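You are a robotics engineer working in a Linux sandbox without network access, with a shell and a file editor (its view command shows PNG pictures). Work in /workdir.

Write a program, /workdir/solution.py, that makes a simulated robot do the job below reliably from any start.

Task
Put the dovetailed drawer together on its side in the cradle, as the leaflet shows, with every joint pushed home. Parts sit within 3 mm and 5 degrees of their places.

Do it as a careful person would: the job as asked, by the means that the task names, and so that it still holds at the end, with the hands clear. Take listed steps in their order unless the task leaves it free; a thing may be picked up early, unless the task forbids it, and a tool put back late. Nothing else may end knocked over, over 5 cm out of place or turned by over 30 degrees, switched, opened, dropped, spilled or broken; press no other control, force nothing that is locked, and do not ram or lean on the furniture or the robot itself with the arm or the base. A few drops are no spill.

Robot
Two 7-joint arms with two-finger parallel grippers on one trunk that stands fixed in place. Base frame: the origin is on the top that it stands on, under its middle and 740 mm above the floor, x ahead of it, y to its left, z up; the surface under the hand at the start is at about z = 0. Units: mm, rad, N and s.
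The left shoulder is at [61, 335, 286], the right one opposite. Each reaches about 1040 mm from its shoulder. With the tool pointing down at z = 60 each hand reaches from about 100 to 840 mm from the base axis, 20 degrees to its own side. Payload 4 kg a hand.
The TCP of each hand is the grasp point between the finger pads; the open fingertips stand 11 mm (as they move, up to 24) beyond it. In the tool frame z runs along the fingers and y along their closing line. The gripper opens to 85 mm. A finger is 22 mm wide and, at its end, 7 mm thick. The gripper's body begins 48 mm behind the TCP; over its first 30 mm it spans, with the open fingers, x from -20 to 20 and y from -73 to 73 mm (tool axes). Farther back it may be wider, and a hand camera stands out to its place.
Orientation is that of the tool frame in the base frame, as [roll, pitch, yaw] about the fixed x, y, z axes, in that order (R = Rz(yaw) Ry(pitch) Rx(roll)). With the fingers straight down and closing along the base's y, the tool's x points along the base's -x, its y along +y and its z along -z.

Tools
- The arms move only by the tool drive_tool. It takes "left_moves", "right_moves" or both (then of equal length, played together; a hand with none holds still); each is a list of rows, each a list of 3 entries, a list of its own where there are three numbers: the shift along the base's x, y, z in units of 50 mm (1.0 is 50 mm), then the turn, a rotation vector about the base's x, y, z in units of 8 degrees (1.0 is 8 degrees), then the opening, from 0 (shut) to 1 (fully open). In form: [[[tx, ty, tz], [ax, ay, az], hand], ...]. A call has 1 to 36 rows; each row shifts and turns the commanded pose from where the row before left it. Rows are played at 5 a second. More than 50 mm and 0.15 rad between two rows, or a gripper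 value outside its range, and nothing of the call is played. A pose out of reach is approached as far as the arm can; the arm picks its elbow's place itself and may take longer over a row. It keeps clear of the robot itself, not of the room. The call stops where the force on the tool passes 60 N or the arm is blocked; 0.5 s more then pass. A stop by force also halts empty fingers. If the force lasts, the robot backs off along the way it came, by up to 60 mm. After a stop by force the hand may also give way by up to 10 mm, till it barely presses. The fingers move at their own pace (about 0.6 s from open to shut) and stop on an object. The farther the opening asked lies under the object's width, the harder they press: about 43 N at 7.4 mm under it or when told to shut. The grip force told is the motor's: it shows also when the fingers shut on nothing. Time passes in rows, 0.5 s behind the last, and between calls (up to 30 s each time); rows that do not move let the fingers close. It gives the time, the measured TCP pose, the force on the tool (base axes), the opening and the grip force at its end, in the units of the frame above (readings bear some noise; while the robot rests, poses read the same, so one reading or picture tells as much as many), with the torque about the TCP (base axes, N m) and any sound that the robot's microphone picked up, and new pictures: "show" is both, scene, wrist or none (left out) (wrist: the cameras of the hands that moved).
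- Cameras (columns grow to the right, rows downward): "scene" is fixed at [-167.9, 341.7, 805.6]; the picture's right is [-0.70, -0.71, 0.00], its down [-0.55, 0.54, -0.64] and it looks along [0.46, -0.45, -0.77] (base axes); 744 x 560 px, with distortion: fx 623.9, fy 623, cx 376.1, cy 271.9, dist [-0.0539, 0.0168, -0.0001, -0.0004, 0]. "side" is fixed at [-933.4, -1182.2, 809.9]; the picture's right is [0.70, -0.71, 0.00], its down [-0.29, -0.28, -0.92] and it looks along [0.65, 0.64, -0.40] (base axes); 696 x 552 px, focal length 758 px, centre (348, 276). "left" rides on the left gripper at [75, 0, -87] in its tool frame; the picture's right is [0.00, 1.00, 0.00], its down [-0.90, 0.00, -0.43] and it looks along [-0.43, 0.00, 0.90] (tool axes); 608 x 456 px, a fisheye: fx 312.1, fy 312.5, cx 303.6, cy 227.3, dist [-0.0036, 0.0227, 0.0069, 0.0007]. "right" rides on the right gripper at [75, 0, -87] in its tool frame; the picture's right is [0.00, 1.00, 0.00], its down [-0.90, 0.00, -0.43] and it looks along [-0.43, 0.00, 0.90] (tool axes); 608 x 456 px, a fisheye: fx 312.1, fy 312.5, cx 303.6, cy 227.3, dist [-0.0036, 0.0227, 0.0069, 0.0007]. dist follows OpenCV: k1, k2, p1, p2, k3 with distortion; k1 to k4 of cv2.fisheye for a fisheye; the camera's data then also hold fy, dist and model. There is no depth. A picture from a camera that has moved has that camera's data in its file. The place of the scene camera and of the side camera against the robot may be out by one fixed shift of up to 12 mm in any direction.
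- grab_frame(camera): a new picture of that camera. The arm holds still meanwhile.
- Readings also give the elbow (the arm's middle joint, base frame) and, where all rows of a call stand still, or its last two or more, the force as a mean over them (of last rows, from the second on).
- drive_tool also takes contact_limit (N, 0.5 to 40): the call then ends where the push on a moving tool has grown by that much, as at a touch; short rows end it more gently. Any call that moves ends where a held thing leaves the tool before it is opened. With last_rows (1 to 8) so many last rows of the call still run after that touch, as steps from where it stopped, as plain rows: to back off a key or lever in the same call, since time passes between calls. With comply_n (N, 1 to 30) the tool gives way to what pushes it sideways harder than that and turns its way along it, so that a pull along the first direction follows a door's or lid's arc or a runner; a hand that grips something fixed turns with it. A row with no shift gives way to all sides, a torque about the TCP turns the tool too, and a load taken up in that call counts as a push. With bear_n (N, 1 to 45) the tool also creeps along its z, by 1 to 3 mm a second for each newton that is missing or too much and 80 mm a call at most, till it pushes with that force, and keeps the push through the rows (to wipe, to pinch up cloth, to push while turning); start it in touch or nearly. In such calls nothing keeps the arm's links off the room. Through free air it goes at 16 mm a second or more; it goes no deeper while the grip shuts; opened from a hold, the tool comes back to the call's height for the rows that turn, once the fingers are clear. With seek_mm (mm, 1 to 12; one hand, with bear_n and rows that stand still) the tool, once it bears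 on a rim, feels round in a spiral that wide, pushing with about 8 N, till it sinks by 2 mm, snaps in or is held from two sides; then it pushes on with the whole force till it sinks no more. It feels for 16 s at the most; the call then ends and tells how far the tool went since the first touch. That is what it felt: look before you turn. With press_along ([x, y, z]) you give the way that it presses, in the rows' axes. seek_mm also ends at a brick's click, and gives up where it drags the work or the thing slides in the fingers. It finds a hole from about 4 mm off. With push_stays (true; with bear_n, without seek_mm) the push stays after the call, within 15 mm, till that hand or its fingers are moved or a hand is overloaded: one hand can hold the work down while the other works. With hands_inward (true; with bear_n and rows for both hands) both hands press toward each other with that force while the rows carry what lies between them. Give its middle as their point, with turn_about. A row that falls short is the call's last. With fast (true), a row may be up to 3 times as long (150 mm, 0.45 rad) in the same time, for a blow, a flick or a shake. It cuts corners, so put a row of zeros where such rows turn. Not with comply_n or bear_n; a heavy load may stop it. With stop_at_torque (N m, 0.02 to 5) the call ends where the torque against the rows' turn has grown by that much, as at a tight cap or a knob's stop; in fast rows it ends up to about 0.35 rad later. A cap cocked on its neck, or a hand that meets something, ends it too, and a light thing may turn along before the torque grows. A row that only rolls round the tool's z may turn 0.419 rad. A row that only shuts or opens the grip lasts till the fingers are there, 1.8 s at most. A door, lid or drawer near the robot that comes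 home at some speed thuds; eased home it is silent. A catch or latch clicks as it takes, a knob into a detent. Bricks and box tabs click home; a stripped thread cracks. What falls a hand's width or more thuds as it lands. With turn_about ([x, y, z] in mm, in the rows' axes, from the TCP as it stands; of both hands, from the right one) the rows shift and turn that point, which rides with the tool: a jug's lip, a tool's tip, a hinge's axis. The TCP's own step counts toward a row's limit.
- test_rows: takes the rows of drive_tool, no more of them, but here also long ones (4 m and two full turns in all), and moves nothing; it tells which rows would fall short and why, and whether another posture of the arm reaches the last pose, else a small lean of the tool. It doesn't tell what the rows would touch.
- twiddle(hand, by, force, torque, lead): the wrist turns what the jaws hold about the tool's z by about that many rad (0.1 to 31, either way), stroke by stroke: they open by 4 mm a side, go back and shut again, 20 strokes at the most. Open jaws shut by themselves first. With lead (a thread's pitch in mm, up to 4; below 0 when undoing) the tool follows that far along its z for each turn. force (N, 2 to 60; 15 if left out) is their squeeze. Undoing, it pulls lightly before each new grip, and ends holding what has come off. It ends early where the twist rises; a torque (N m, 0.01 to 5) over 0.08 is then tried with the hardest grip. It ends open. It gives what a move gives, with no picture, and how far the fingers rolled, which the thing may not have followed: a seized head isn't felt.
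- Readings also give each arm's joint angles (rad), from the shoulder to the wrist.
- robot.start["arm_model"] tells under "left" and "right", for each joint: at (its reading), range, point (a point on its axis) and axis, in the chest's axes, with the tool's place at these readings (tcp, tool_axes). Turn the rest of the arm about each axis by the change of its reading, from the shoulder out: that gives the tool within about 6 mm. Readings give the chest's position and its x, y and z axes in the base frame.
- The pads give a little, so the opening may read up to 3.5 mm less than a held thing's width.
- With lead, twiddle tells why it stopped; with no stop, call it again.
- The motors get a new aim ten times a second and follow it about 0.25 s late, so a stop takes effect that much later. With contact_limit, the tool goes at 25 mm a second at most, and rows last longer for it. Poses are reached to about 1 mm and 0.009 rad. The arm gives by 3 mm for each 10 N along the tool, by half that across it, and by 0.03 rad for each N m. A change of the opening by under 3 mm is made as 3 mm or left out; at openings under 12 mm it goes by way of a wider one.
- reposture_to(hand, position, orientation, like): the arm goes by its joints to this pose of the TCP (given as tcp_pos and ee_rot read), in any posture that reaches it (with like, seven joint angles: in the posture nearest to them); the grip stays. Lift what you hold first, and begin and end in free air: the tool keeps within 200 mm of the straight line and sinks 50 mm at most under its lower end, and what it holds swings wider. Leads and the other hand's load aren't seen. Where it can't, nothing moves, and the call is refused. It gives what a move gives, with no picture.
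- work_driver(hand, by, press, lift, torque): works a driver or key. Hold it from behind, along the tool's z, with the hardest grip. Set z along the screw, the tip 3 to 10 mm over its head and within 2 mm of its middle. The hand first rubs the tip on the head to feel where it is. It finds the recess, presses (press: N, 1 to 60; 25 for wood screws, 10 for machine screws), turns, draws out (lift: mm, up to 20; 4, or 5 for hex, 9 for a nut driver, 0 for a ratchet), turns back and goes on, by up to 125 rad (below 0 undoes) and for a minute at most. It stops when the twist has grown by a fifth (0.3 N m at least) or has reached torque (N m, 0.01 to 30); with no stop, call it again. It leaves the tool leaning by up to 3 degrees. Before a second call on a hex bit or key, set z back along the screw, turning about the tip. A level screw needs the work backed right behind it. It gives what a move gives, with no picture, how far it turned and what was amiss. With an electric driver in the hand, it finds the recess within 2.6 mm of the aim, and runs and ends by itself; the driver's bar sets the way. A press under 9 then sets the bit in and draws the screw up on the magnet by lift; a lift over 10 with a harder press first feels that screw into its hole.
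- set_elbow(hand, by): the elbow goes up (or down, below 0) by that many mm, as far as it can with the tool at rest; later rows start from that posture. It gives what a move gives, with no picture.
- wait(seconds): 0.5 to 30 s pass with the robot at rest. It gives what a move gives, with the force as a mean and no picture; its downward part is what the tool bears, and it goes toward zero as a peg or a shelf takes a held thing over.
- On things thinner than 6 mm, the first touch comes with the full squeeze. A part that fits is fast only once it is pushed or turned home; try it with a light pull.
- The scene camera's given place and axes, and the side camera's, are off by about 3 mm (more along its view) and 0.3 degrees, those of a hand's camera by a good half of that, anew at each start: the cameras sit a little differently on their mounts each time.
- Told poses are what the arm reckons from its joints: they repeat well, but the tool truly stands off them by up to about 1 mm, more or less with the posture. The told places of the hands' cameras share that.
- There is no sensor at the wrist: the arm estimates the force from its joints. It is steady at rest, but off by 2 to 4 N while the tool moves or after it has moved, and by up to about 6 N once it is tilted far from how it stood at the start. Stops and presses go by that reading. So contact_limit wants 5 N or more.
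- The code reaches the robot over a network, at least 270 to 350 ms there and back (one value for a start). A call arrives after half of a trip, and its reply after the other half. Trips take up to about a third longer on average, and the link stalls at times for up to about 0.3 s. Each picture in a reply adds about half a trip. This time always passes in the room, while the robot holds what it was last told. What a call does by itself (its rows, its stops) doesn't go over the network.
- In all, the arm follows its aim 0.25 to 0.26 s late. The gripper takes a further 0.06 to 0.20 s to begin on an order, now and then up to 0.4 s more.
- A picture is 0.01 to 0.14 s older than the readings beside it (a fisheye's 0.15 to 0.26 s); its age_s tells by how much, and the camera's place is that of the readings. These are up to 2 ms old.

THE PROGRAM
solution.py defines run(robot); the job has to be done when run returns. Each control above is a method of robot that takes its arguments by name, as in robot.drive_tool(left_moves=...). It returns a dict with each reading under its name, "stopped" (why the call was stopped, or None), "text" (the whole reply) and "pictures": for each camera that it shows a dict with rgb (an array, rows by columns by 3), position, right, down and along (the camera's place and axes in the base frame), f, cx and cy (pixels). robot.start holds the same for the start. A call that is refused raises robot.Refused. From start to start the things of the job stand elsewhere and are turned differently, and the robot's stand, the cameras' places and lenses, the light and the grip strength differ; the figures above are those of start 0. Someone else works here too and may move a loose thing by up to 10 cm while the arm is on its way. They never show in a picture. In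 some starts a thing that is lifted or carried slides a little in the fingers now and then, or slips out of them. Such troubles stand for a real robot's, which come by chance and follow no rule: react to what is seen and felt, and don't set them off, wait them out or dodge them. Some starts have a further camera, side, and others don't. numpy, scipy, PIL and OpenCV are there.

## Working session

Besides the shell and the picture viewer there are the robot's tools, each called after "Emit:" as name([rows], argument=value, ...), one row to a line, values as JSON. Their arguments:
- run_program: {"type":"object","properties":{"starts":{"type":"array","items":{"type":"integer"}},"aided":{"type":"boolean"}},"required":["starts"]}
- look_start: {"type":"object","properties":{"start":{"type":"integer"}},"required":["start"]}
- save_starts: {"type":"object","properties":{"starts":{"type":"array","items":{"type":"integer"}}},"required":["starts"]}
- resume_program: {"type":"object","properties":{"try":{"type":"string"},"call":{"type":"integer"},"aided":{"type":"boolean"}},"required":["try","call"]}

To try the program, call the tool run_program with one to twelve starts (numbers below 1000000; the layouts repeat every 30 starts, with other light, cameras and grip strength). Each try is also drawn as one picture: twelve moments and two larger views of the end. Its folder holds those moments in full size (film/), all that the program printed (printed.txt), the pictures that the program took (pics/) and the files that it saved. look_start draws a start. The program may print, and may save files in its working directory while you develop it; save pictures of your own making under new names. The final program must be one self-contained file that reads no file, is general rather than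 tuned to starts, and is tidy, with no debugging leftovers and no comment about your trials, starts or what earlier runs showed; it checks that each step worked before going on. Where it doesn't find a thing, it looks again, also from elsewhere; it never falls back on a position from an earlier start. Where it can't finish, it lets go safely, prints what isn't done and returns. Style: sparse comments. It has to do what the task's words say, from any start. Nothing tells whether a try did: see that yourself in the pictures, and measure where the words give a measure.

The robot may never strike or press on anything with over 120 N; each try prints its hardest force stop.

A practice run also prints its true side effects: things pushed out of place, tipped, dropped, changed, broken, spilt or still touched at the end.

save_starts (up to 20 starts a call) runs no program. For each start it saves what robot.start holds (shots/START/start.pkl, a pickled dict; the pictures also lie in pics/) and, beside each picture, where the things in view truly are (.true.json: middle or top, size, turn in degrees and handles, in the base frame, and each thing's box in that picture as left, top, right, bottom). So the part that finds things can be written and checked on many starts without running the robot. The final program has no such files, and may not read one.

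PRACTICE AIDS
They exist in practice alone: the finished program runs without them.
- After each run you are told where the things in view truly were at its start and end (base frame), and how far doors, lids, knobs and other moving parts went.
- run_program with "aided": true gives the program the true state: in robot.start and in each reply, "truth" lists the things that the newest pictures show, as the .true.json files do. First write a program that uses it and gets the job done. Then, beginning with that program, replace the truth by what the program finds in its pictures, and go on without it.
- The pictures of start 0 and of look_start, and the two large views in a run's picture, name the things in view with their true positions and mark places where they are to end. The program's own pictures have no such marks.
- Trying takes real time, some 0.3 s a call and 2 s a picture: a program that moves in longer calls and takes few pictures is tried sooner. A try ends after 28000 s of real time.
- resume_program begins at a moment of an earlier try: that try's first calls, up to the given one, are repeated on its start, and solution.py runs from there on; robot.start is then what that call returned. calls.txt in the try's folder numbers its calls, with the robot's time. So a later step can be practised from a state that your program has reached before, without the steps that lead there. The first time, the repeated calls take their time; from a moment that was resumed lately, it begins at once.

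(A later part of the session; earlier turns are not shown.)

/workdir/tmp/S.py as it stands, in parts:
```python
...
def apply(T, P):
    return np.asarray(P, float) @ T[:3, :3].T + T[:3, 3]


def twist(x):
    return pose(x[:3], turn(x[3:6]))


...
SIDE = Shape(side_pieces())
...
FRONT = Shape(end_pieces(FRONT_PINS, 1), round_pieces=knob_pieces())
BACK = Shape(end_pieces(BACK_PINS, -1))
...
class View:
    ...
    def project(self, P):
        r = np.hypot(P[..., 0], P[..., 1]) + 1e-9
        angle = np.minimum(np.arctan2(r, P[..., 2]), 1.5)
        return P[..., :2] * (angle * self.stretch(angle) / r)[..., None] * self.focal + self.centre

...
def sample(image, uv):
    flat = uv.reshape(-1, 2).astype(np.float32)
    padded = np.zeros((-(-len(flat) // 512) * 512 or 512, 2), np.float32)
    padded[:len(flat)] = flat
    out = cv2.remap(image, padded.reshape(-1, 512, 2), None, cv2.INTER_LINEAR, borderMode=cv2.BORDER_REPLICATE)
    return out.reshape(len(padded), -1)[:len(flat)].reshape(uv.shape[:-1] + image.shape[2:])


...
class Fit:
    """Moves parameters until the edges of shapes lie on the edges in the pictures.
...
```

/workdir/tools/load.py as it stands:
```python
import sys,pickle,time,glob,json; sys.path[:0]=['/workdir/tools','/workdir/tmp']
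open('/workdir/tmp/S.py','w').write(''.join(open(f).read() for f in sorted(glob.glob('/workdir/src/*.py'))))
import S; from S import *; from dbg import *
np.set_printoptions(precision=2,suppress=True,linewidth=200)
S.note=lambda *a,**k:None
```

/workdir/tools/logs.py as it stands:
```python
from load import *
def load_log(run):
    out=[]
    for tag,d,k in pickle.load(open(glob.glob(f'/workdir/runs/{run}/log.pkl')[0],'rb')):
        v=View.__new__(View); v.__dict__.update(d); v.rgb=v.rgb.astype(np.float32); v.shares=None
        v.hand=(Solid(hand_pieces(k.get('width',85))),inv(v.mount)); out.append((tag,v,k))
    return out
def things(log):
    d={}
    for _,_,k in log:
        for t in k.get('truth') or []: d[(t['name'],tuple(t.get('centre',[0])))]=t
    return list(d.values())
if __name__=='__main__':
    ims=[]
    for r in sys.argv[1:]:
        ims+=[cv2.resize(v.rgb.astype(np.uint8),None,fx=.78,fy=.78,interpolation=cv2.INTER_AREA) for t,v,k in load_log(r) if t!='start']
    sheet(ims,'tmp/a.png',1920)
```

View /workdir/tmp/a.png

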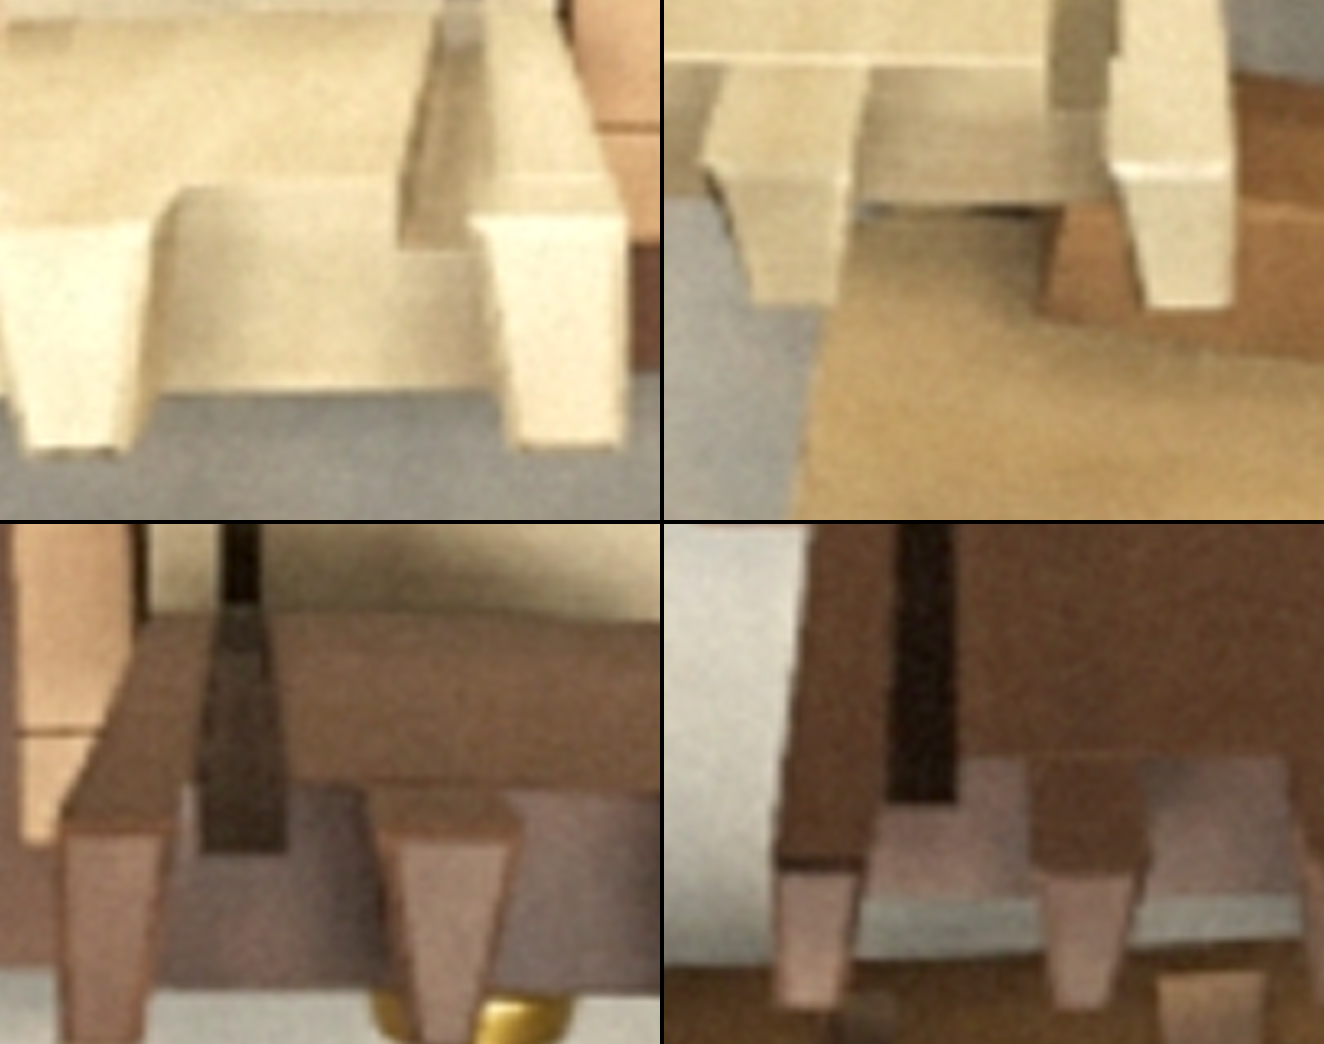

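```bash
cd /workdir; export OMP_NUM_THREADS=1 OPENBLAS_NUM_THREADS=1; cat > tools/t16.py <<'E'
from logs import *
log=load_log('018_start69')
for i,(t,v,k) in enumerate(log[:4]):
    n,sg,sh=(('back',1,BACK),('front',-1,FRONT))[i//2]
    C0=v.from_base@k['things'][n][0]
    f=Fit(lambda x:[(v,sh,C0@twist(x),[v.hand,(SIDE,v.from_base@k['things']['cradle'][0])])],[2,2,2,.02,.02,.02]); C=C0@twist(f.x)
    print(i,n,'q%.2f'%f.quality,f.x)
    def prof(tag,p0,d,span,along):
        s=np.arange(*span,0.05); P=np.array(p0)+s[:,None]*np.array(d)
        c=np.mean([sample(v.rgb,v.project(apply(C,P+a*np.array(along)))) for a in np.linspace(-1,1,7)],0)
        g=np.linalg.norm(ndimage.gaussian_filter1d(c,4,axis=0,order=1),axis=1)*20
        pk=[j for j in range(1,len(s)-1) if g[j]>g[j-1] and g[j]>=g[j+1] and g[j]>max(9,0.15*g.max())]
        print('   ',tag,' '.join('%.2f(%d)'%(s[j],g[j]) for j in pk))
    prof('shoulder y+2',[0,sg*4,48],X,(-30,30),Y*1)
    prof('inner face z40',[0,sg*6,40],X,(-30,30),Z*3)
    prof('pin inner z53',[0,sg*6,53],X,(-30,30),Z*2)
    prof('pin top mid',[0,0,59.5],X,(-30,30),Y*1)
    prof('groove depth',[19,0,48],Y*sg,(-8,8),X*1)
    prof('pin top y',[25,0,59.5],Y*sg,(-8,8),X*1)
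E
python tools/t16.py
```

```text
0 back q0.36 [-0.51 -0.15 -4.99  0.01  0.01 -0.01]
    shoulder y+2 -28.00(90) -21.95(61) -20.70(139) -3.90(87) 4.15(195) 5.40(47) 21.10(134) 27.80(312)
    inner face z40 -28.90(37) -21.15(68) -18.90(35) 4.00(118) 5.00(42) 16.25(205) 17.25(60) 20.00(61) 21.30(36) 28.00(100)
    pin inner z53 -19.00(88) 5.00(177) 6.20(52) 16.55(59) 20.85(134) 27.40(327)
    pin top mid -22.30(122) -18.10(47) -17.10(137) -0.20(175) 4.05(71) 4.90(109) 21.55(121) 26.85(156)
    groove depth -4.05(17) -2.05(99) 2.55(17) 5.05(65)
    pin top y -1.30(186)
1 back q0.55 [-0.38  2.23  0.77  0.01  0.01 -0.01]
    shoulder y+2 -21.10(89) -19.25(78) -16.10(22) -2.30(77) -1.50(115) 4.05(32) 5.25(133) 15.35(22) 16.40(24) 17.80(91) 22.10(140) 27.90(135)
    inner face z40 -25.70(69) -24.35(78) -19.00(73) -4.00(104) 5.25(107) 16.80(62) 20.55(131) 28.10(205)
    pin inner z53 -18.35(64) -15.30(30) 0.00(39) 5.70(109) 16.60(41) 17.60(81) 21.30(29) 22.25(185) 27.55(140)
    pin top mid -20.10(163) 4.00(35)
    groove depth -6.75(10) -3.55(36) -1.45(10) 2.15(15) 4.55(10) 5.20(12) 6.40(24) 7.55(11)
    pin top y 1.05(17) 2.55(11) 4.90(24) 7.70(73)
2 front q0.71 [-0.7   0.24 -0.43 -0.01  0.01  0.01]
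    shoulder y+2 -26.60(36) -22.30(54) -15.30(38) -7.65(55) -5.30(30) 3.15(39) 11.65(53) 16.20(72) 21.15(127) 22.10(72) 28.80(177)
    inner face z40 -27.55(109) 16.15(50) 21.60(50) 28.00(198)
    pin inner z53 -28.10(109) -21.80(45) -20.10(43) -12.55(65) -5.05(43) 4.60(40) 12.10(55) 16.25(58) 21.00(131) 21.85(83) 28.00(201) 29.70(56)
    pin top mid -28.20(161) -27.35(27) -24.05(95) -22.95(76) -19.25(50) -16.15(25) -10.85(64) -6.95(100) -6.10(100) -3.85(46) 5.40(41) 6.25(86) 10.10(89) 23.40(56) 27.15(59) 28.00(35)
    groove depth -6.00(150) 1.90(99)
    pin top y -6.00(188) 5.25(91)
3 front q0.82 [-0.47 -0.22  0.31 -0.01  0.   -0.01]
    shoulder y+2 -5.20(45) 12.20(41) 16.70(111) 21.30(59) 28.30(242)
    inner face z40 -27.85(190) 16.70(72) 21.20(60) 28.05(225)
    pin inner z53 -4.20(44) 12.35(48) 16.75(89) 21.20(38) 28.00(213)
    pin top mid -23.70(62) -22.55(39) -20.90(162) -11.00(93) -5.45(25) 5.60(48) 6.70(47) 10.35(30) 11.75(29) 22.75(84) 23.80(75) 27.40(52) 28.25(50)
    groove depth -4.60(15) -2.35(15) 1.90(97)
    pin top y -6.25(87) 4.75(108) 6.20(39)
```

```bash
cd /workdir; ls; ls src tools runs; wc -l src/*.py; cat src/a_geom.py src/b_parts.py
```

```text
pics
runs
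shots
solution.py
src
start0
tmp
tools
runs:
003_start0
004_start0
005_start0
006_start0
007_start0
008_start0
009_start0
010_start0
010_start1
011_start33
011_start38
011_start40
011_start43
011_start45
011_start50
011_start52
011_start54
011_start56
011_start58
012_start61
012_start66
013_start61
013_start62
013_start66
013_start69
013_start77
013_start85
014_start0
015_start0
016_start0
017_start62
018_start69

src:
a_geom.py
b_parts.py
c_fit.py
d_hand.py
e_find.py
f_plan.py
g_job.py

tools:
b.sh
base.py
cam.py
dbg.py
dump.py
e1.py
e2.py
list.py
load.py
logs.py
mont.py
ov.py
resume.py
t1.py
t10.py
t11.py
t12.py
t13.py
t14.py
t15.py
t16.py
t2.py
t3.py
t4.py
t5.py
t6.py
t7.py
t8.py
t9.py
x1.py
x2.py
x3.py
x_common.py
x_debug.py
  136 src/a_geom.py
  108 src/b_parts.py
  129 src/c_fit.py
  180 src/d_hand.py
  262 src/e_find.py
   84 src/f_plan.py
  331 src/g_job.py
 1230 total
"""Assembles the dovetailed drawer on its side in the cradle (mm, rad, N)."""
import functools
import itertools

import cv2
import numpy as np
from scipy import ndimage
from scipy.spatial import ConvexHull, cKDTree
from scipy.spatial.transform import Rotation

X, Y, Z = np.eye(3)
DEG = np.pi / 180


# ---------------------------------------------------------------- poses

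def unit(v):
    return v / (np.linalg.norm(v, axis=-1, keepdims=True) + 1e-12)


def turn(v):
    return cv2.Rodrigues(np.asarray(v, float))[0]


def turn_of(R):
    return Rotation.from_matrix(R).as_rotvec()


def pose(p=(0, 0, 0), R=np.eye(3)):
    T = np.eye(4)
    T[:3, :3], T[:3, 3] = R, p
    return T


def inv(T):
    return pose(-T[:3, :3].T @ T[:3, 3], T[:3, :3].T)


def apply(T, P):
    return np.asarray(P, float) @ T[:3, :3].T + T[:3, 3]


def twist(x):
    return pose(x[:3], turn(x[3:6]))


def twist_of(T):
    return np.r_[T[:3, 3], turn_of(T[:3, :3])]


def shifted(T, d):
    return pose(d) @ T


def angle_between(A, B):
    return np.linalg.norm(turn_of(A[:3, :3] @ B[:3, :3].T))


def heading(v):
    return np.arctan2(v[1], v[0])


# ---------------------------------------------------------------- solids

def box(x, y, z):
    return np.array(list(itertools.product(x, y, z)), float)


def prism(outline, z):
    return np.array([(x, y, h) for x, y in outline for h in z], float)


class Solid:
    """A union of convex pieces, each given by its corners."""

    def __init__(self, pieces):
        self.pieces = [np.asarray(p, float) for p in pieces]
        self.hulls = [ConvexHull(p) for p in self.pieces]
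        faces = [np.unique(np.round(h.equations, 5), axis=0) for h in self.hulls]
        most = max(map(len, faces))
        self.faces = np.array([np.resize(f, (most, 4)) for f in faces], np.float32)
        self.corners = np.vstack(self.pieces)

    def gaps(self, P):
        """Distance (at least) from each point to the solid; negative inside."""
        P = np.asarray(P, np.float32)
        out = np.full(len(P), np.inf, np.float32)
        for f in self.faces:
            np.minimum(out, (f[:, :3] @ P.T + f[:, 3:]).max(0), out=out)
        return out

    def entry(self, eye, P):
        """Fraction of the way from the eye to each point at which the solid is met."""
        way = (np.asarray(P) - eye).astype(np.float32).T
        first = np.full(len(P), np.inf, np.float32)
        for f in self.faces:
            rate = f[:, :3] @ way
            rate[np.abs(rate) < 1e-6] = 1e-6
            t = -(f[:, :3] @ eye.astype(np.float32) + f[:, 3])[:, None] / rate
            enter = np.where(rate < 0, t, 0).max(0)
            leave = np.where(rate > 0, t, np.inf).min(0)
            np.minimum(first, np.where(enter < leave, enter, np.inf), out=first)
        return first


class Shape(Solid):
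    """A solid with sample points along its true edges and on its skin."""

    def __init__(self, pieces, step=2.0, round_pieces=()):
        super().__init__(list(pieces) + list(round_pieces))
        points, along, line = [], [], []
        for corners, hull in zip(pieces, self.hulls):
            for i, others in enumerate(hull.neighbors):
                for j in others[others > i]:
                    if hull.equations[i, :3] @ hull.equations[j, :3] > 0.999:
                        continue
                    a, b = corners[np.intersect1d(hull.simplices[i], hull.simplices[j])]
                    length = np.linalg.norm(b - a)
                    if length < 2.4:
                        continue
                    n = max(1, int((length - 1) / (step if length > 20 else 0.75 * step)))
                    s = (0.5 + (length - 1) * (np.arange(n) + 0.5) / n) / length
                    points.append(a + s[:, None] * (b - a))
                    along.append(np.tile(unit(b - a), (n, 1)))
                    line.append(np.full(n, len(line)))
        P, T, line = np.vstack(points), np.vstack(along), np.concatenate(line)
        u = unit(np.cross(T, [0.31, 0.57, 0.76]))
        angles = np.arange(24) * np.pi / 12
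        ring = np.cos(angles)[:, None, None] * u + np.sin(angles)[:, None, None] * np.cross(T, u)
        outside = self.gaps((P + 0.1 * ring).reshape(-1, 3)).reshape(24, -1) > 1e-4
        keep = (outside.sum(0) > 2) & (np.abs(outside.sum(0) - 12) > 1)
        for i, j in sorted(cKDTree(np.hstack([P, 9 * np.abs(T)])).query_pairs(0.3 * step)):
            if keep[i] and np.linalg.norm(np.cross(P[j] - P[i], T[i])) < 0.05:
                keep[j] = False
        self.points, self.along, self.line = P[keep], T[keep], line[keep]
        self.outward = unit((ring * outside[..., None]).sum(0))[keep]


# ---------------------------------------------------------------- the parts
# Every part's frame is at its middle, with the axes that it has in the finished
# drawer: x toward the bottom panel, y toward the front, z up.

HALF_WIDTH, HALF_LENGTH, BOARD = 28.0, 95.0, 12.0
SHOULDER = HALF_LENGTH - BOARD
INNER_HEIGHT = 96.0
PIN_LENGTH = 11.5
GROOVE, GROOVE_DEPTH = (16.7, 21.3), 4.3
HOUSING, HOUSING_WIDTH = 27.7, 8.6
PLAY, TAPER = 0.3, 2.0
FRONT_PINS = [(-28, -21.9), (-12.0, -5.2), (5.2, 12.0), (21.9, 28)]
BACK_PINS = [(-28, -20.5), (-4.5, 4.5), (20.5, 28)]


def side_pieces():
    low, floor, top = -BOARD / 2, BOARD / 2 - GROOVE_DEPTH, BOARD / 2
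    end = SHOULDER - PLAY
    pieces = [box((-HALF_WIDTH, HALF_WIDTH), (-end, end), (low, floor)),
              box((GROOVE[1], HALF_WIDTH), (-end, end), (floor, top))]
    near, far = HOUSING - HOUSING_WIDTH / 2, HOUSING + HOUSING_WIDTH / 2
    for y in ((-end, -far), (-near, near), (far, end)):
        pieces.append(box((-HALF_WIDTH, GROOVE[0]), y, (floor, top)))
    for sign, pins in ((1, FRONT_PINS), (-1, BACK_PINS)):
        pieces.append(box(GROOVE, (sign * (end - 0.8), sign * end), (floor, top)))
        for (_, a), (b, _) in zip(pins, pins[1:]):
            a, b = a + PLAY, b - PLAY
            pieces.append(prism([(a, sign * end), (b, sign * end), (b + TAPER, sign * HALF_LENGTH),
                                 (a - TAPER, sign * HALF_LENGTH)], (low, top)))
    return pieces


def end_pieces(pins, sign):
    """The front (sign 1) or the back (sign -1)."""
    outer, inner = sign * BOARD / 2, -sign * BOARD / 2
    floor, h = inner + sign * GROOVE_DEPTH, INNER_HEIGHT / 2
    pieces = [box((-HALF_WIDTH, GROOVE[0]), (inner, outer), (-h, h)),
              box(GROOVE, (floor, outer), (-h, h)),
              box((GROOVE[1], HALF_WIDTH), (inner, outer), (-h, h))]
    for a, b in pins:
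        narrow = (a + TAPER * (a > -HALF_WIDTH), b - TAPER * (b < HALF_WIDTH))
        outline = [(a, inner), (b, inner), (narrow[1], outer), (narrow[0], outer)]
        pieces += [prism(outline, (up * h, up * (h + PIN_LENGTH - 0.15))) for up in (1, -1)]
    return pieces


def knob_pieces():
    def rings(*profile):
        return np.array([(r * np.cos(a), y, r * np.sin(a)) for y, r in profile for a in np.arange(8) * np.pi / 4])
    return [rings((6, 3.5), (15, 3.5)), rings((14, 4), (18, 9.5), (22, 9.5), (25, 4))]


def cradle_pieces():
    z = -15.0
    return [box((-47, 47), (-124, 124), (z, z + 9)),
            box((-40.5, -28.4), (-95.4, 95.4), (z + 9, z + 17)), box((28.4, 40.5), (-95.4, 95.4), (z + 9, z + 17)),
            box((-40.5, 40.5), (-107.5, -95.4), (z + 9, z + 17)), box((-40.5, 40.5), (95.4, 107.5), (z + 9, z + 17))]


def block_pieces(width, *cuts):
    cuts, across = [-x for x in cuts[::-1]] + list(cuts), (-width / 2, width / 2)
    return [box(cuts[::len(cuts) - 1], across, (-15, -7))] + [box(x, across, (-7, 15)) for x in zip(cuts[::2], cuts[1::2])]


SIDE = Shape(side_pieces())
UPPER = Shape([p * (1, 1, -1) for p in side_pieces()])
CRADLE = Shape(side_pieces() + cradle_pieces())
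FRONT = Shape(end_pieces(FRONT_PINS, 1), round_pieces=knob_pieces())
BACK = Shape(end_pieces(BACK_PINS, -1))
DIVIDER = Shape([box((-22, 22), (-4, 4), (-51.7, 51.7))])
PANEL = Shape([np.vstack([box((-2, 2), (-86.5, 86.5), (-44, 44)), box((-2, 2), (-78.5, 78.5), (-52, 52))])])
BLOCK = Shape(block_pieces(75, 19.5, 30.5, 67.5, 82.5, 100), step=3)
PANEL_BLOCK = Shape(block_pieces(120, 3.3, 27.5), step=3)
REST = Shape([box((-58, 58), (-7, 7), (-7, 0))] + [box(x, (-34, 34), (-7, 7)) for x in ((-72, -58), (58, 72))], step=3)


# ---------------------------------------------------------------- the hand, in its tool frame

def finger_advance(width):
    """How much farther out the fingers stand at this opening than when wide open."""
    return np.sqrt(57.0 ** 2 - (width / 2 - 7.2) ** 2) - 44.7


def pad_pieces(width):
    outline = [(x * a, z + finger_advance(width)) for x, z in ((11, -27), (11, 7), (7, 11)) for a in (1, -1)]
    return [np.array([(x, side * (width / 2 + y), z) for x, z in outline for y in across])
            for side in (1, -1) for across in [(0.0, 6.5)]]


def hand_pieces(width):
    w, a = width / 2, finger_advance(width)
    pieces = pad_pieces(width)
    for side in (1, -1):
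        link = [(14, w - 1, a - 27), (14, w + 14, a - 26), (14, w + 31, a - 33), (14, max(w + 33, 66), -62),
                (20, w - 4, a - 46), (20, 4, -80), (20, 60, -100), (20, w + 12, a - 44)]
        pieces += [box((-8, 8), (side * (w + 5), side * (w + 12)), (a - 27, a)),
                   np.array([(s * x, side * y, z) for x, y, z in link for s in (1, -1)])]
    ring = [(np.cos(t), np.sin(t)) for t in np.arange(12) * np.pi / 6]
    pieces.append(np.vstack([box((-16, 16), (-19, 19), (-49, -50)), box((-30, 30), (-30, 30), (-66, -67)),
                             prism(np.multiply(ring, 39), (-100, -140))]))
    return pieces


WRIST_PIECES = [prism([(47 * np.cos(t), 47 * np.sin(t)) for t in np.arange(12) * np.pi / 6], (-140, -330)),
                box((30, 97), (-20, 20), (-127, -76)), box((30, 88), (-47, 47), (-180, -138)),
                box((-62, -30), (-15, 15), (-118, -73))]
```

```bash
cd /workdir; cat src/c_fit.py src/d_hand.py
```

```text
# ---------------------------------------------------------------- pictures

class View:
    """A picture from a hand's fisheye camera; points are given in the camera's frame."""

    def __init__(self, picture):
        self.rgb = np.asarray(picture["rgb"])[..., :3].astype(np.float32)
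        u, _, v = np.linalg.svd(np.array([picture["right"], picture["down"], picture["along"]], float).T)
        self.told = pose(picture["position"], u @ v)
        self.focal = np.array([picture["f"], picture["fy"]])
        self.centre = np.array([picture["cx"], picture["cy"]])
        self.dist = np.asarray(picture["dist"], float)
        self.size = np.array(self.rgb.shape[1::-1])
        self.shares = None

    def stretch(self, angle):
        a2, k = angle * angle, self.dist
        return 1 + a2 * (k[0] + a2 * (k[1] + a2 * (k[2] + a2 * k[3])))

    def project(self, P):
        r = np.hypot(P[..., 0], P[..., 1]) + 1e-9
        angle = np.minimum(np.arctan2(r, P[..., 2]), 1.5)
        return P[..., :2] * (angle * self.stretch(angle) / r)[..., None] * self.focal + self.centre

    def rays(self, uv):
        flat = (uv - self.centre) / self.focal
        angle = r = np.linalg.norm(flat, axis=-1, keepdims=True) + 1e-9
        for _ in range(6):
            angle = r / self.stretch(angle)
        return np.concatenate([flat / r * np.sin(angle), np.cos(angle)], -1)

    def shows(self, uv, margin=4):
        inside = ((uv > margin) & (uv < self.size - 1 - margin)).all(-1)
        return inside & (np.linalg.norm((uv - self.centre) / self.focal, axis=-1) < 1.12)


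def sample(image, uv):
    flat = uv.reshape(-1, 2).astype(np.float32)
    padded = np.zeros((-(-len(flat) // 512) * 512 or 512, 2), np.float32)
    padded[:len(flat)] = flat
    out = cv2.remap(image, padded.reshape(-1, 512, 2), None, cv2.INTER_LINEAR, borderMode=cv2.BORDER_REPLICATE)
    return out.reshape(len(padded), -1)[:len(flat)].reshape(uv.shape[:-1] + image.shape[2:])


def visible_edges(view, shape, T, blockers=()):
    """Edge samples of a shape that the camera sees; T and the blockers' poses are in its frame."""
    P = shape.points + 0.12 * shape.outward
    keep = np.flatnonzero(view.shows(view.project(apply(T, P))))
    keep = keep[shape.entry(inv(T)[:3, 3], P[keep]) > 1]
    for solid, S in blockers:
        to_solid = inv(S)
        keep = keep[solid.entry(to_solid[:3, 3], apply(to_solid @ T, P[keep] + 0.5 * shape.outward[keep])) > 1]
    uv = view.project(apply(T, shape.points[keep]))
    step = view.project(apply(T, shape.points[keep] + 0.5 * shape.along[keep])) - uv
    long_enough = np.linalg.norm(step, axis=1) * np.linalg.norm(apply(T, shape.points[keep]), axis=1) > 25
    normal = unit(step)[:, ::-1] * (1, -1)
    return keep[long_enough], uv[long_enough], normal[long_enough]


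def crowded(uv, normal, gap=2.2):
    """Which samples have another edge running too close beside them to be told apart."""
    out = np.zeros(len(uv), bool)
    i, j = cKDTree(uv).query_pairs(4.0, output_type="ndarray").T
    across = np.abs(((uv[j] - uv[i]) * normal[i]).sum(1))
    close = (np.abs((normal[i] * normal[j]).sum(1)) > 0.9) & (across > 0.35) & (across < gap)
    out[i[close]] = out[j[close]] = True
    return out


def find_edges(view, uv, normal, reach):
    """Offset along each normal to the likeliest colour step, and how clear that step is."""
    s = np.arange(-np.ceil(2 * reach) - 2, np.ceil(2 * reach) + 2.1, 0.5)
    tangent = normal[:, ::-1] * (1, -1)
    lines = uv[:, None] + s[None, :, None] * normal[:, None]
    colour = sum(sample(view.rgb, lines + t * tangent[:, None]) for t in (-1.2, 0, 1.2)) / 3
    slope = np.linalg.norm(ndimage.gaussian_filter1d(colour, 1.3, axis=1, order=1), axis=2) * 2
    contrast = slope / (colour.mean(2) + 45)
    peak = np.zeros(slope.shape, bool)
    peak[:, 2:-2] = ((slope[:, 1:-1] >= slope[:, :-2]) & (slope[:, 1:-1] > slope[:, 2:]))[:, 1:-1]
    clear = np.clip((contrast - 0.025) / 0.09, 0, 1)
    best = np.clip((peak * clear * (1 + np.minimum(contrast, 0.5)) * np.exp(-0.5 * (s / reach) ** 2)).argmax(1), 1, len(s) - 2)
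    n = np.arange(len(uv))
    a, b, c = slope[n, best - 1], slope[n, best], slope[n, best + 1]
    offset = s[best] + 0.25 * np.clip((a - c) / np.minimum(a - 2 * b + c, -1e-6), -1, 1)
    return offset, (peak * clear)[n, best]


class Fit:
    """Moves parameters until the edges of shapes lie on the edges in the pictures.

    layout(x) lists (view, shape, pose in the camera's frame, blockers); spread is each
    parameter's prior deviation about zero.
    """

    def __init__(self, layout, spread, reaches=(5, 3.5, 2.5, 1.8, 1.2, 1.0, 1.0), start=None):
        spread = np.asarray(spread, float)
        x = np.zeros(len(spread)) if start is None else np.array(start, float)
        delta = np.minimum(spread * 1e-2, 1e-3)
        for reach in reaches:
            self.matches = []
            for view, shape, T, blockers in layout(x):
                index, uv, normal = visible_edges(view, shape, T, blockers)
                offset, clear = find_edges(view, uv, normal, reach)
                weight = clear * np.where(crowded(uv, normal), 0.15, 1)
                # errors along one edge go together, so long edges count less for each sample
                weight /= np.sqrt(1 + np.bincount(shape.line[index], minlength=1)[shape.line[index]] / 6)
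                self.matches.append((index, uv + offset[:, None] * normal, normal, weight, clear))
            weight = np.concatenate([m[3] for m in self.matches])
            r = self.residuals(layout(x))
            J = np.array([(self.residuals(layout(x + d)) - r) / d.sum() for d in np.diag(delta)]).T
            noise, step = max(0.45, 0.45 * reach), np.zeros(len(x))
            for _ in range(4):
                w = weight / noise ** 2 / (1 + ((r + J @ step) / (1.3 * noise)) ** 2) ** 2
                H = (J.T * w) @ J + np.diag(spread ** -2.0)
                step = -np.linalg.solve(H, (J.T * w) @ r + x / spread ** 2)
            x = x + step
        self.x, self.covariance = x, np.linalg.inv(H)
        self.errors = self.residuals(layout(x))
        hit = np.concatenate([np.minimum(1, 2 * m[4]) for m in self.matches]) * np.exp(-0.5 * (self.errors / 0.9) ** 2)
        self.hits = np.split(hit, np.cumsum([len(m[0]) for m in self.matches])[:-1])
        self.count = len(hit)
        self.quality = hit.sum() / (len(hit) + 10)
        self.evidence = (hit - 0.4).sum()

    def residuals(self, placed):
        return np.concatenate([((view.project(apply(T, shape.points[index])) - target) * normal).sum(1)
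                               for (view, shape, T, _), (index, target, normal, *_) in zip(placed, self.matches)])


# ---------------------------------------------------------------- the arms

DOWN = np.diag([-1.0, 1.0, -1.0])
MOUNT = pose([75.1, 0, -87.6], turn([-0.349, -0.349, 1.5427]))


def spin_of(R):
    """The part of a rotation that is about the vertical."""
    x, y, z, w = Rotation.from_matrix(R).as_quat()
    return (2 * np.arctan2(z, w) + np.pi) % (2 * np.pi) - np.pi


def ball_joint(R):
    """Both sets of turns about z, y and z that make up a rotation."""
    a, b = heading(R[:, 2]), np.arccos(np.clip(R[2, 2], -1, 1))
    c = heading((turn(-b * Y) @ turn(-a * Z) @ R)[:, 0])
    return np.array([(a, b, c), (a - np.pi * np.sign(a), -b, c - np.pi * np.sign(c))])


class Arm:
    """The arm as two ball joints and an elbow, near enough to choose postures and foresee joint moves."""

    def __init__(self, model, chest):
        points = np.array(model["point"]) + chest
        links = np.diff([points[0], *points[1::2], np.add(model["tcp"], chest)], axis=0)
        self.shoulder, self.ranges = np.r_[points[0, :2], points[1, 2]], np.array(model["range"])
        self.lengths, self.signs, self.flange = np.linalg.norm(links[1:], axis=1), np.ones(7), np.eye(3)
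        self.signs[::2] = np.sign((links * model["axis"][::2]).sum(1))
        self.flange = self.tool_at(model["at"])[:3, :3].T @ np.transpose(model["tool_axes"])

    def tool_at(self, q):
        q = self.signs * q
        upper = turn(q[0] * Z) @ turn(q[1] * Y) @ turn(q[2] * Z)
        fore = upper @ turn(q[3] * Y)
        hand = fore @ turn(q[4] * Z) @ turn(q[5] * Y) @ turn(q[6] * Z)
        return pose(self.shoulder + self.lengths @ [R[:, 2] for R in (upper, fore, hand)], hand @ self.flange)

    def joints_for(self, tool, swivel):
        a, b, c = self.lengths
        way = apply(tool, -c * Z) - self.shoulder
        d = np.linalg.norm(way)
        if not abs(a - b) < d < a + b:
            return None
        hinge = turn(swivel * way / d) @ unit(np.cross(Z, way))
        u = turn(-np.arccos((a * a + d * d - b * b) / (2 * a * d)) * hinge) @ way / d
        upper, bend = np.array([np.cross(hinge, u), hinge, u]).T, np.arccos((d * d - a * a - b * b) / (2 * a * b))
        shoulder = min(ball_joint(upper), key=lambda q: abs(q[2]))
        wrist = min(ball_joint((upper @ turn(bend * Y)).T @ tool[:3, :3] @ self.flange.T), key=lambda q: abs(q[0]))
        return self.signs * np.r_[shoulder, bend, wrist]

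    def posture(self, tools):
        """The strain and the first joint angles of the best way to pass through these poses, elbow up."""
        best = np.inf, None
        for swivel in (0, 0.25, -0.25, 0.5, -0.5):
            qs = [self.joints_for(tool, swivel) for tool in tools]
            if any(q is None for q in qs):
                break
            room = np.minimum(qs - self.ranges[:, 0], self.ranges[:, 1] - qs).min(0) / (1, 1, 1, 0.25, 1, 0.4, 1)
            strain = 2 * abs(swivel) + 0.15 / max(room.min(), 1e-3)
            if room.min() > 0.2 and np.ptp(qs, axis=0).max() < 2 and strain < best[0]:
                best = strain, qs[0]
            if room.min() > 0.6:
                break
        return best


class Setback(Exception):
    pass


class Hand:
    def __init__(self, robot, name):
        self.robot, self.name = robot, name
        self.arm = Arm(robot.start["arm_model"][name], np.array(robot.start["chest position"]))
        self.mount, self.load, self.hold, self.span = MOUNT, None, None, 0
        self.read(robot.start)
        self.aim, self.opening = self.tool, min(1.0, self.width / 85)

    def read(self, reply):
        def of(key):
            return np.array(reply[f"{self.name}_{key}"], float)
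        self.tool = pose(of("tcp_pos"), Rotation.from_euler("xyz", of("ee_rot")).as_matrix())
        self.force, self.joints = of("force"), of("joint angles")
        self.width, self.squeeze = float(of("grip_width")), float(of("finger_force"))
        self.reply = reply

    def calibrate(self, view):
        """Finds how the camera sits on the hand from its sight of the open fingers."""
        pads = Shape(pad_pieces(self.width), step=1.5)
        links = Solid(hand_pieces(self.width)[2:6:2])

        def layout(x):
            T = inv(MOUNT @ twist(x))
            return [(view, pads, T, [(links, T)])]
        fit = max((Fit(layout, [1.5, 1.5, 3] + [0.002] * 3, (6, 4, 3, 2, 1.5, 1, 1), np.r_[start, 0, 0, 0])
                   for start in box((-1.5, 1.5), (-1.5, 1.5), (-4, 0, 4))), key=lambda f: f.evidence)
        if fit.quality > 0.35:
            self.mount = MOUNT @ twist(fit.x)

    @staticmethod
    def path(start, goal, pace=45.0):
        shift, spin = (goal - start)[:3, 3], turn_of(goal[:3, :3] @ start[:3, :3].T)
        n = int(max(np.linalg.norm(shift) / pace, np.linalg.norm(spin) / 0.14)) + 1
        return [pose(start[:3, 3] + s * shift, turn(s * spin) @ start[:3, :3]) for s in np.arange(1, n + 1) / n]

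    def rows(self, poses):
        # the robot keeps its aim to 0.1 mm, so only whole steps of that size are sent
        return [[((b[:3, 3].round(1) - a[:3, 3].round(1)) / 50).tolist(),
                 (turn_of(b[:3, :3] @ a[:3, :3].T) / (8 * DEG)).tolist(), float(self.opening)]
                for a, b in zip([self.aim] + poses, poses)]

    def check_load(self):
        if self.load and self.width < self.span - 3.6:
            name, self.load = self.load.name, None
            raise Setback(f"the {name} slipped out of the fingers")

    def play(self, poses, show=None, **options):
        """Drives through the poses; returns why the arm stopped early, or None."""
        while poses:
            now, poses = poses[:36], poses[36:]
            if show and not poses:
                options["show"] = show
            line = [self.aim] + now
            self.read(self.robot.drive_tool(**{self.name + "_moves": self.rows(now)}, **options))
            stopped = self.reply["stopped"] or ("out of reach" if "out of reach" in self.reply["text"] else None)
            if not stopped and "bear_n" not in options:
                self.aim = now[-1]
            elif "row's line" in (stopped or ""):
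                self.aim = min((T for leg in zip(line, line[1:]) for T in self.path(*leg, 0.3)),
                               key=lambda T: np.linalg.norm((T - self.tool)[:3, 3]))
            else:
                self.aim = self.tool
            self.check_load()
            if stopped:
                return stopped
        return None

    def move(self, goal, pace=45.0, rest=1, **options):
        return self.play(self.path(self.aim, goal, pace) + [goal] * rest, **options)

    def swing(self, goal, joints):
        """Goes to the goal by the joints; False if the robot refuses."""
        try:
            self.read(self.robot.reposture_to(hand=self.name, position=goal[:3, 3].round(1).tolist(), like=joints.tolist(),
                                              orientation=Rotation.from_matrix(goal[:3, :3]).as_euler("xyz").tolist()))
        except self.robot.Refused as why:
            note("REFUSED", str(why))
            return False
        self.aim = self.tool if self.reply["stopped"] else goal
        self.check_load()
        return not self.reply["stopped"]

    def land(self, goal, probes, slack, rng):
        """Comes down on the goal anew until the probes (tool frame) miss their marks by less than the slack."""
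        for again in range(30):
            away = pose(goal[:3, 3] + rng.uniform((-8, -2, 5), (-4, 2, 7)), turn(rng.uniform(-0.016, 0.016, 3)) @ goal[:3, :3])
            self.play([away, shifted(goal, 3 * Z), goal, goal])
            off = twist_of(inv(self.aim) @ self.tool)
            self.aim = self.aim @ twist(off * (0.8 if np.linalg.norm(off * (1, 1, 1, 100, 100, 100)) > 1.5 else 0.15))
            miss = np.abs(apply(self.tool, probes) - apply(goal, probes))
            if (miss[:, :2] < np.multiply(slack, 1 + again / 15)).all():
                break
        note("land", tries=again + 1, miss=miss.max(0))

    def grip(self, width):
        self.opening = min(1.0, width / 85)
        return self.play([self.aim] * 4)

    def view(self):
        """A picture from where the hand rests, with the camera's place and the hand as it stands in the way."""
        pictures = self.reply.get("pictures") or {}
        if self.name not in pictures:
            pictures = self.robot.grab_frame(camera=self.name)["pictures"]
        view = View(pictures[self.name])
        view.tool, view.mount = self.tool, self.mount
        view.from_base = inv(self.tool @ self.mount)
        view.hand = (Solid(hand_pieces(self.width)), inv(self.mount))
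        return view
```

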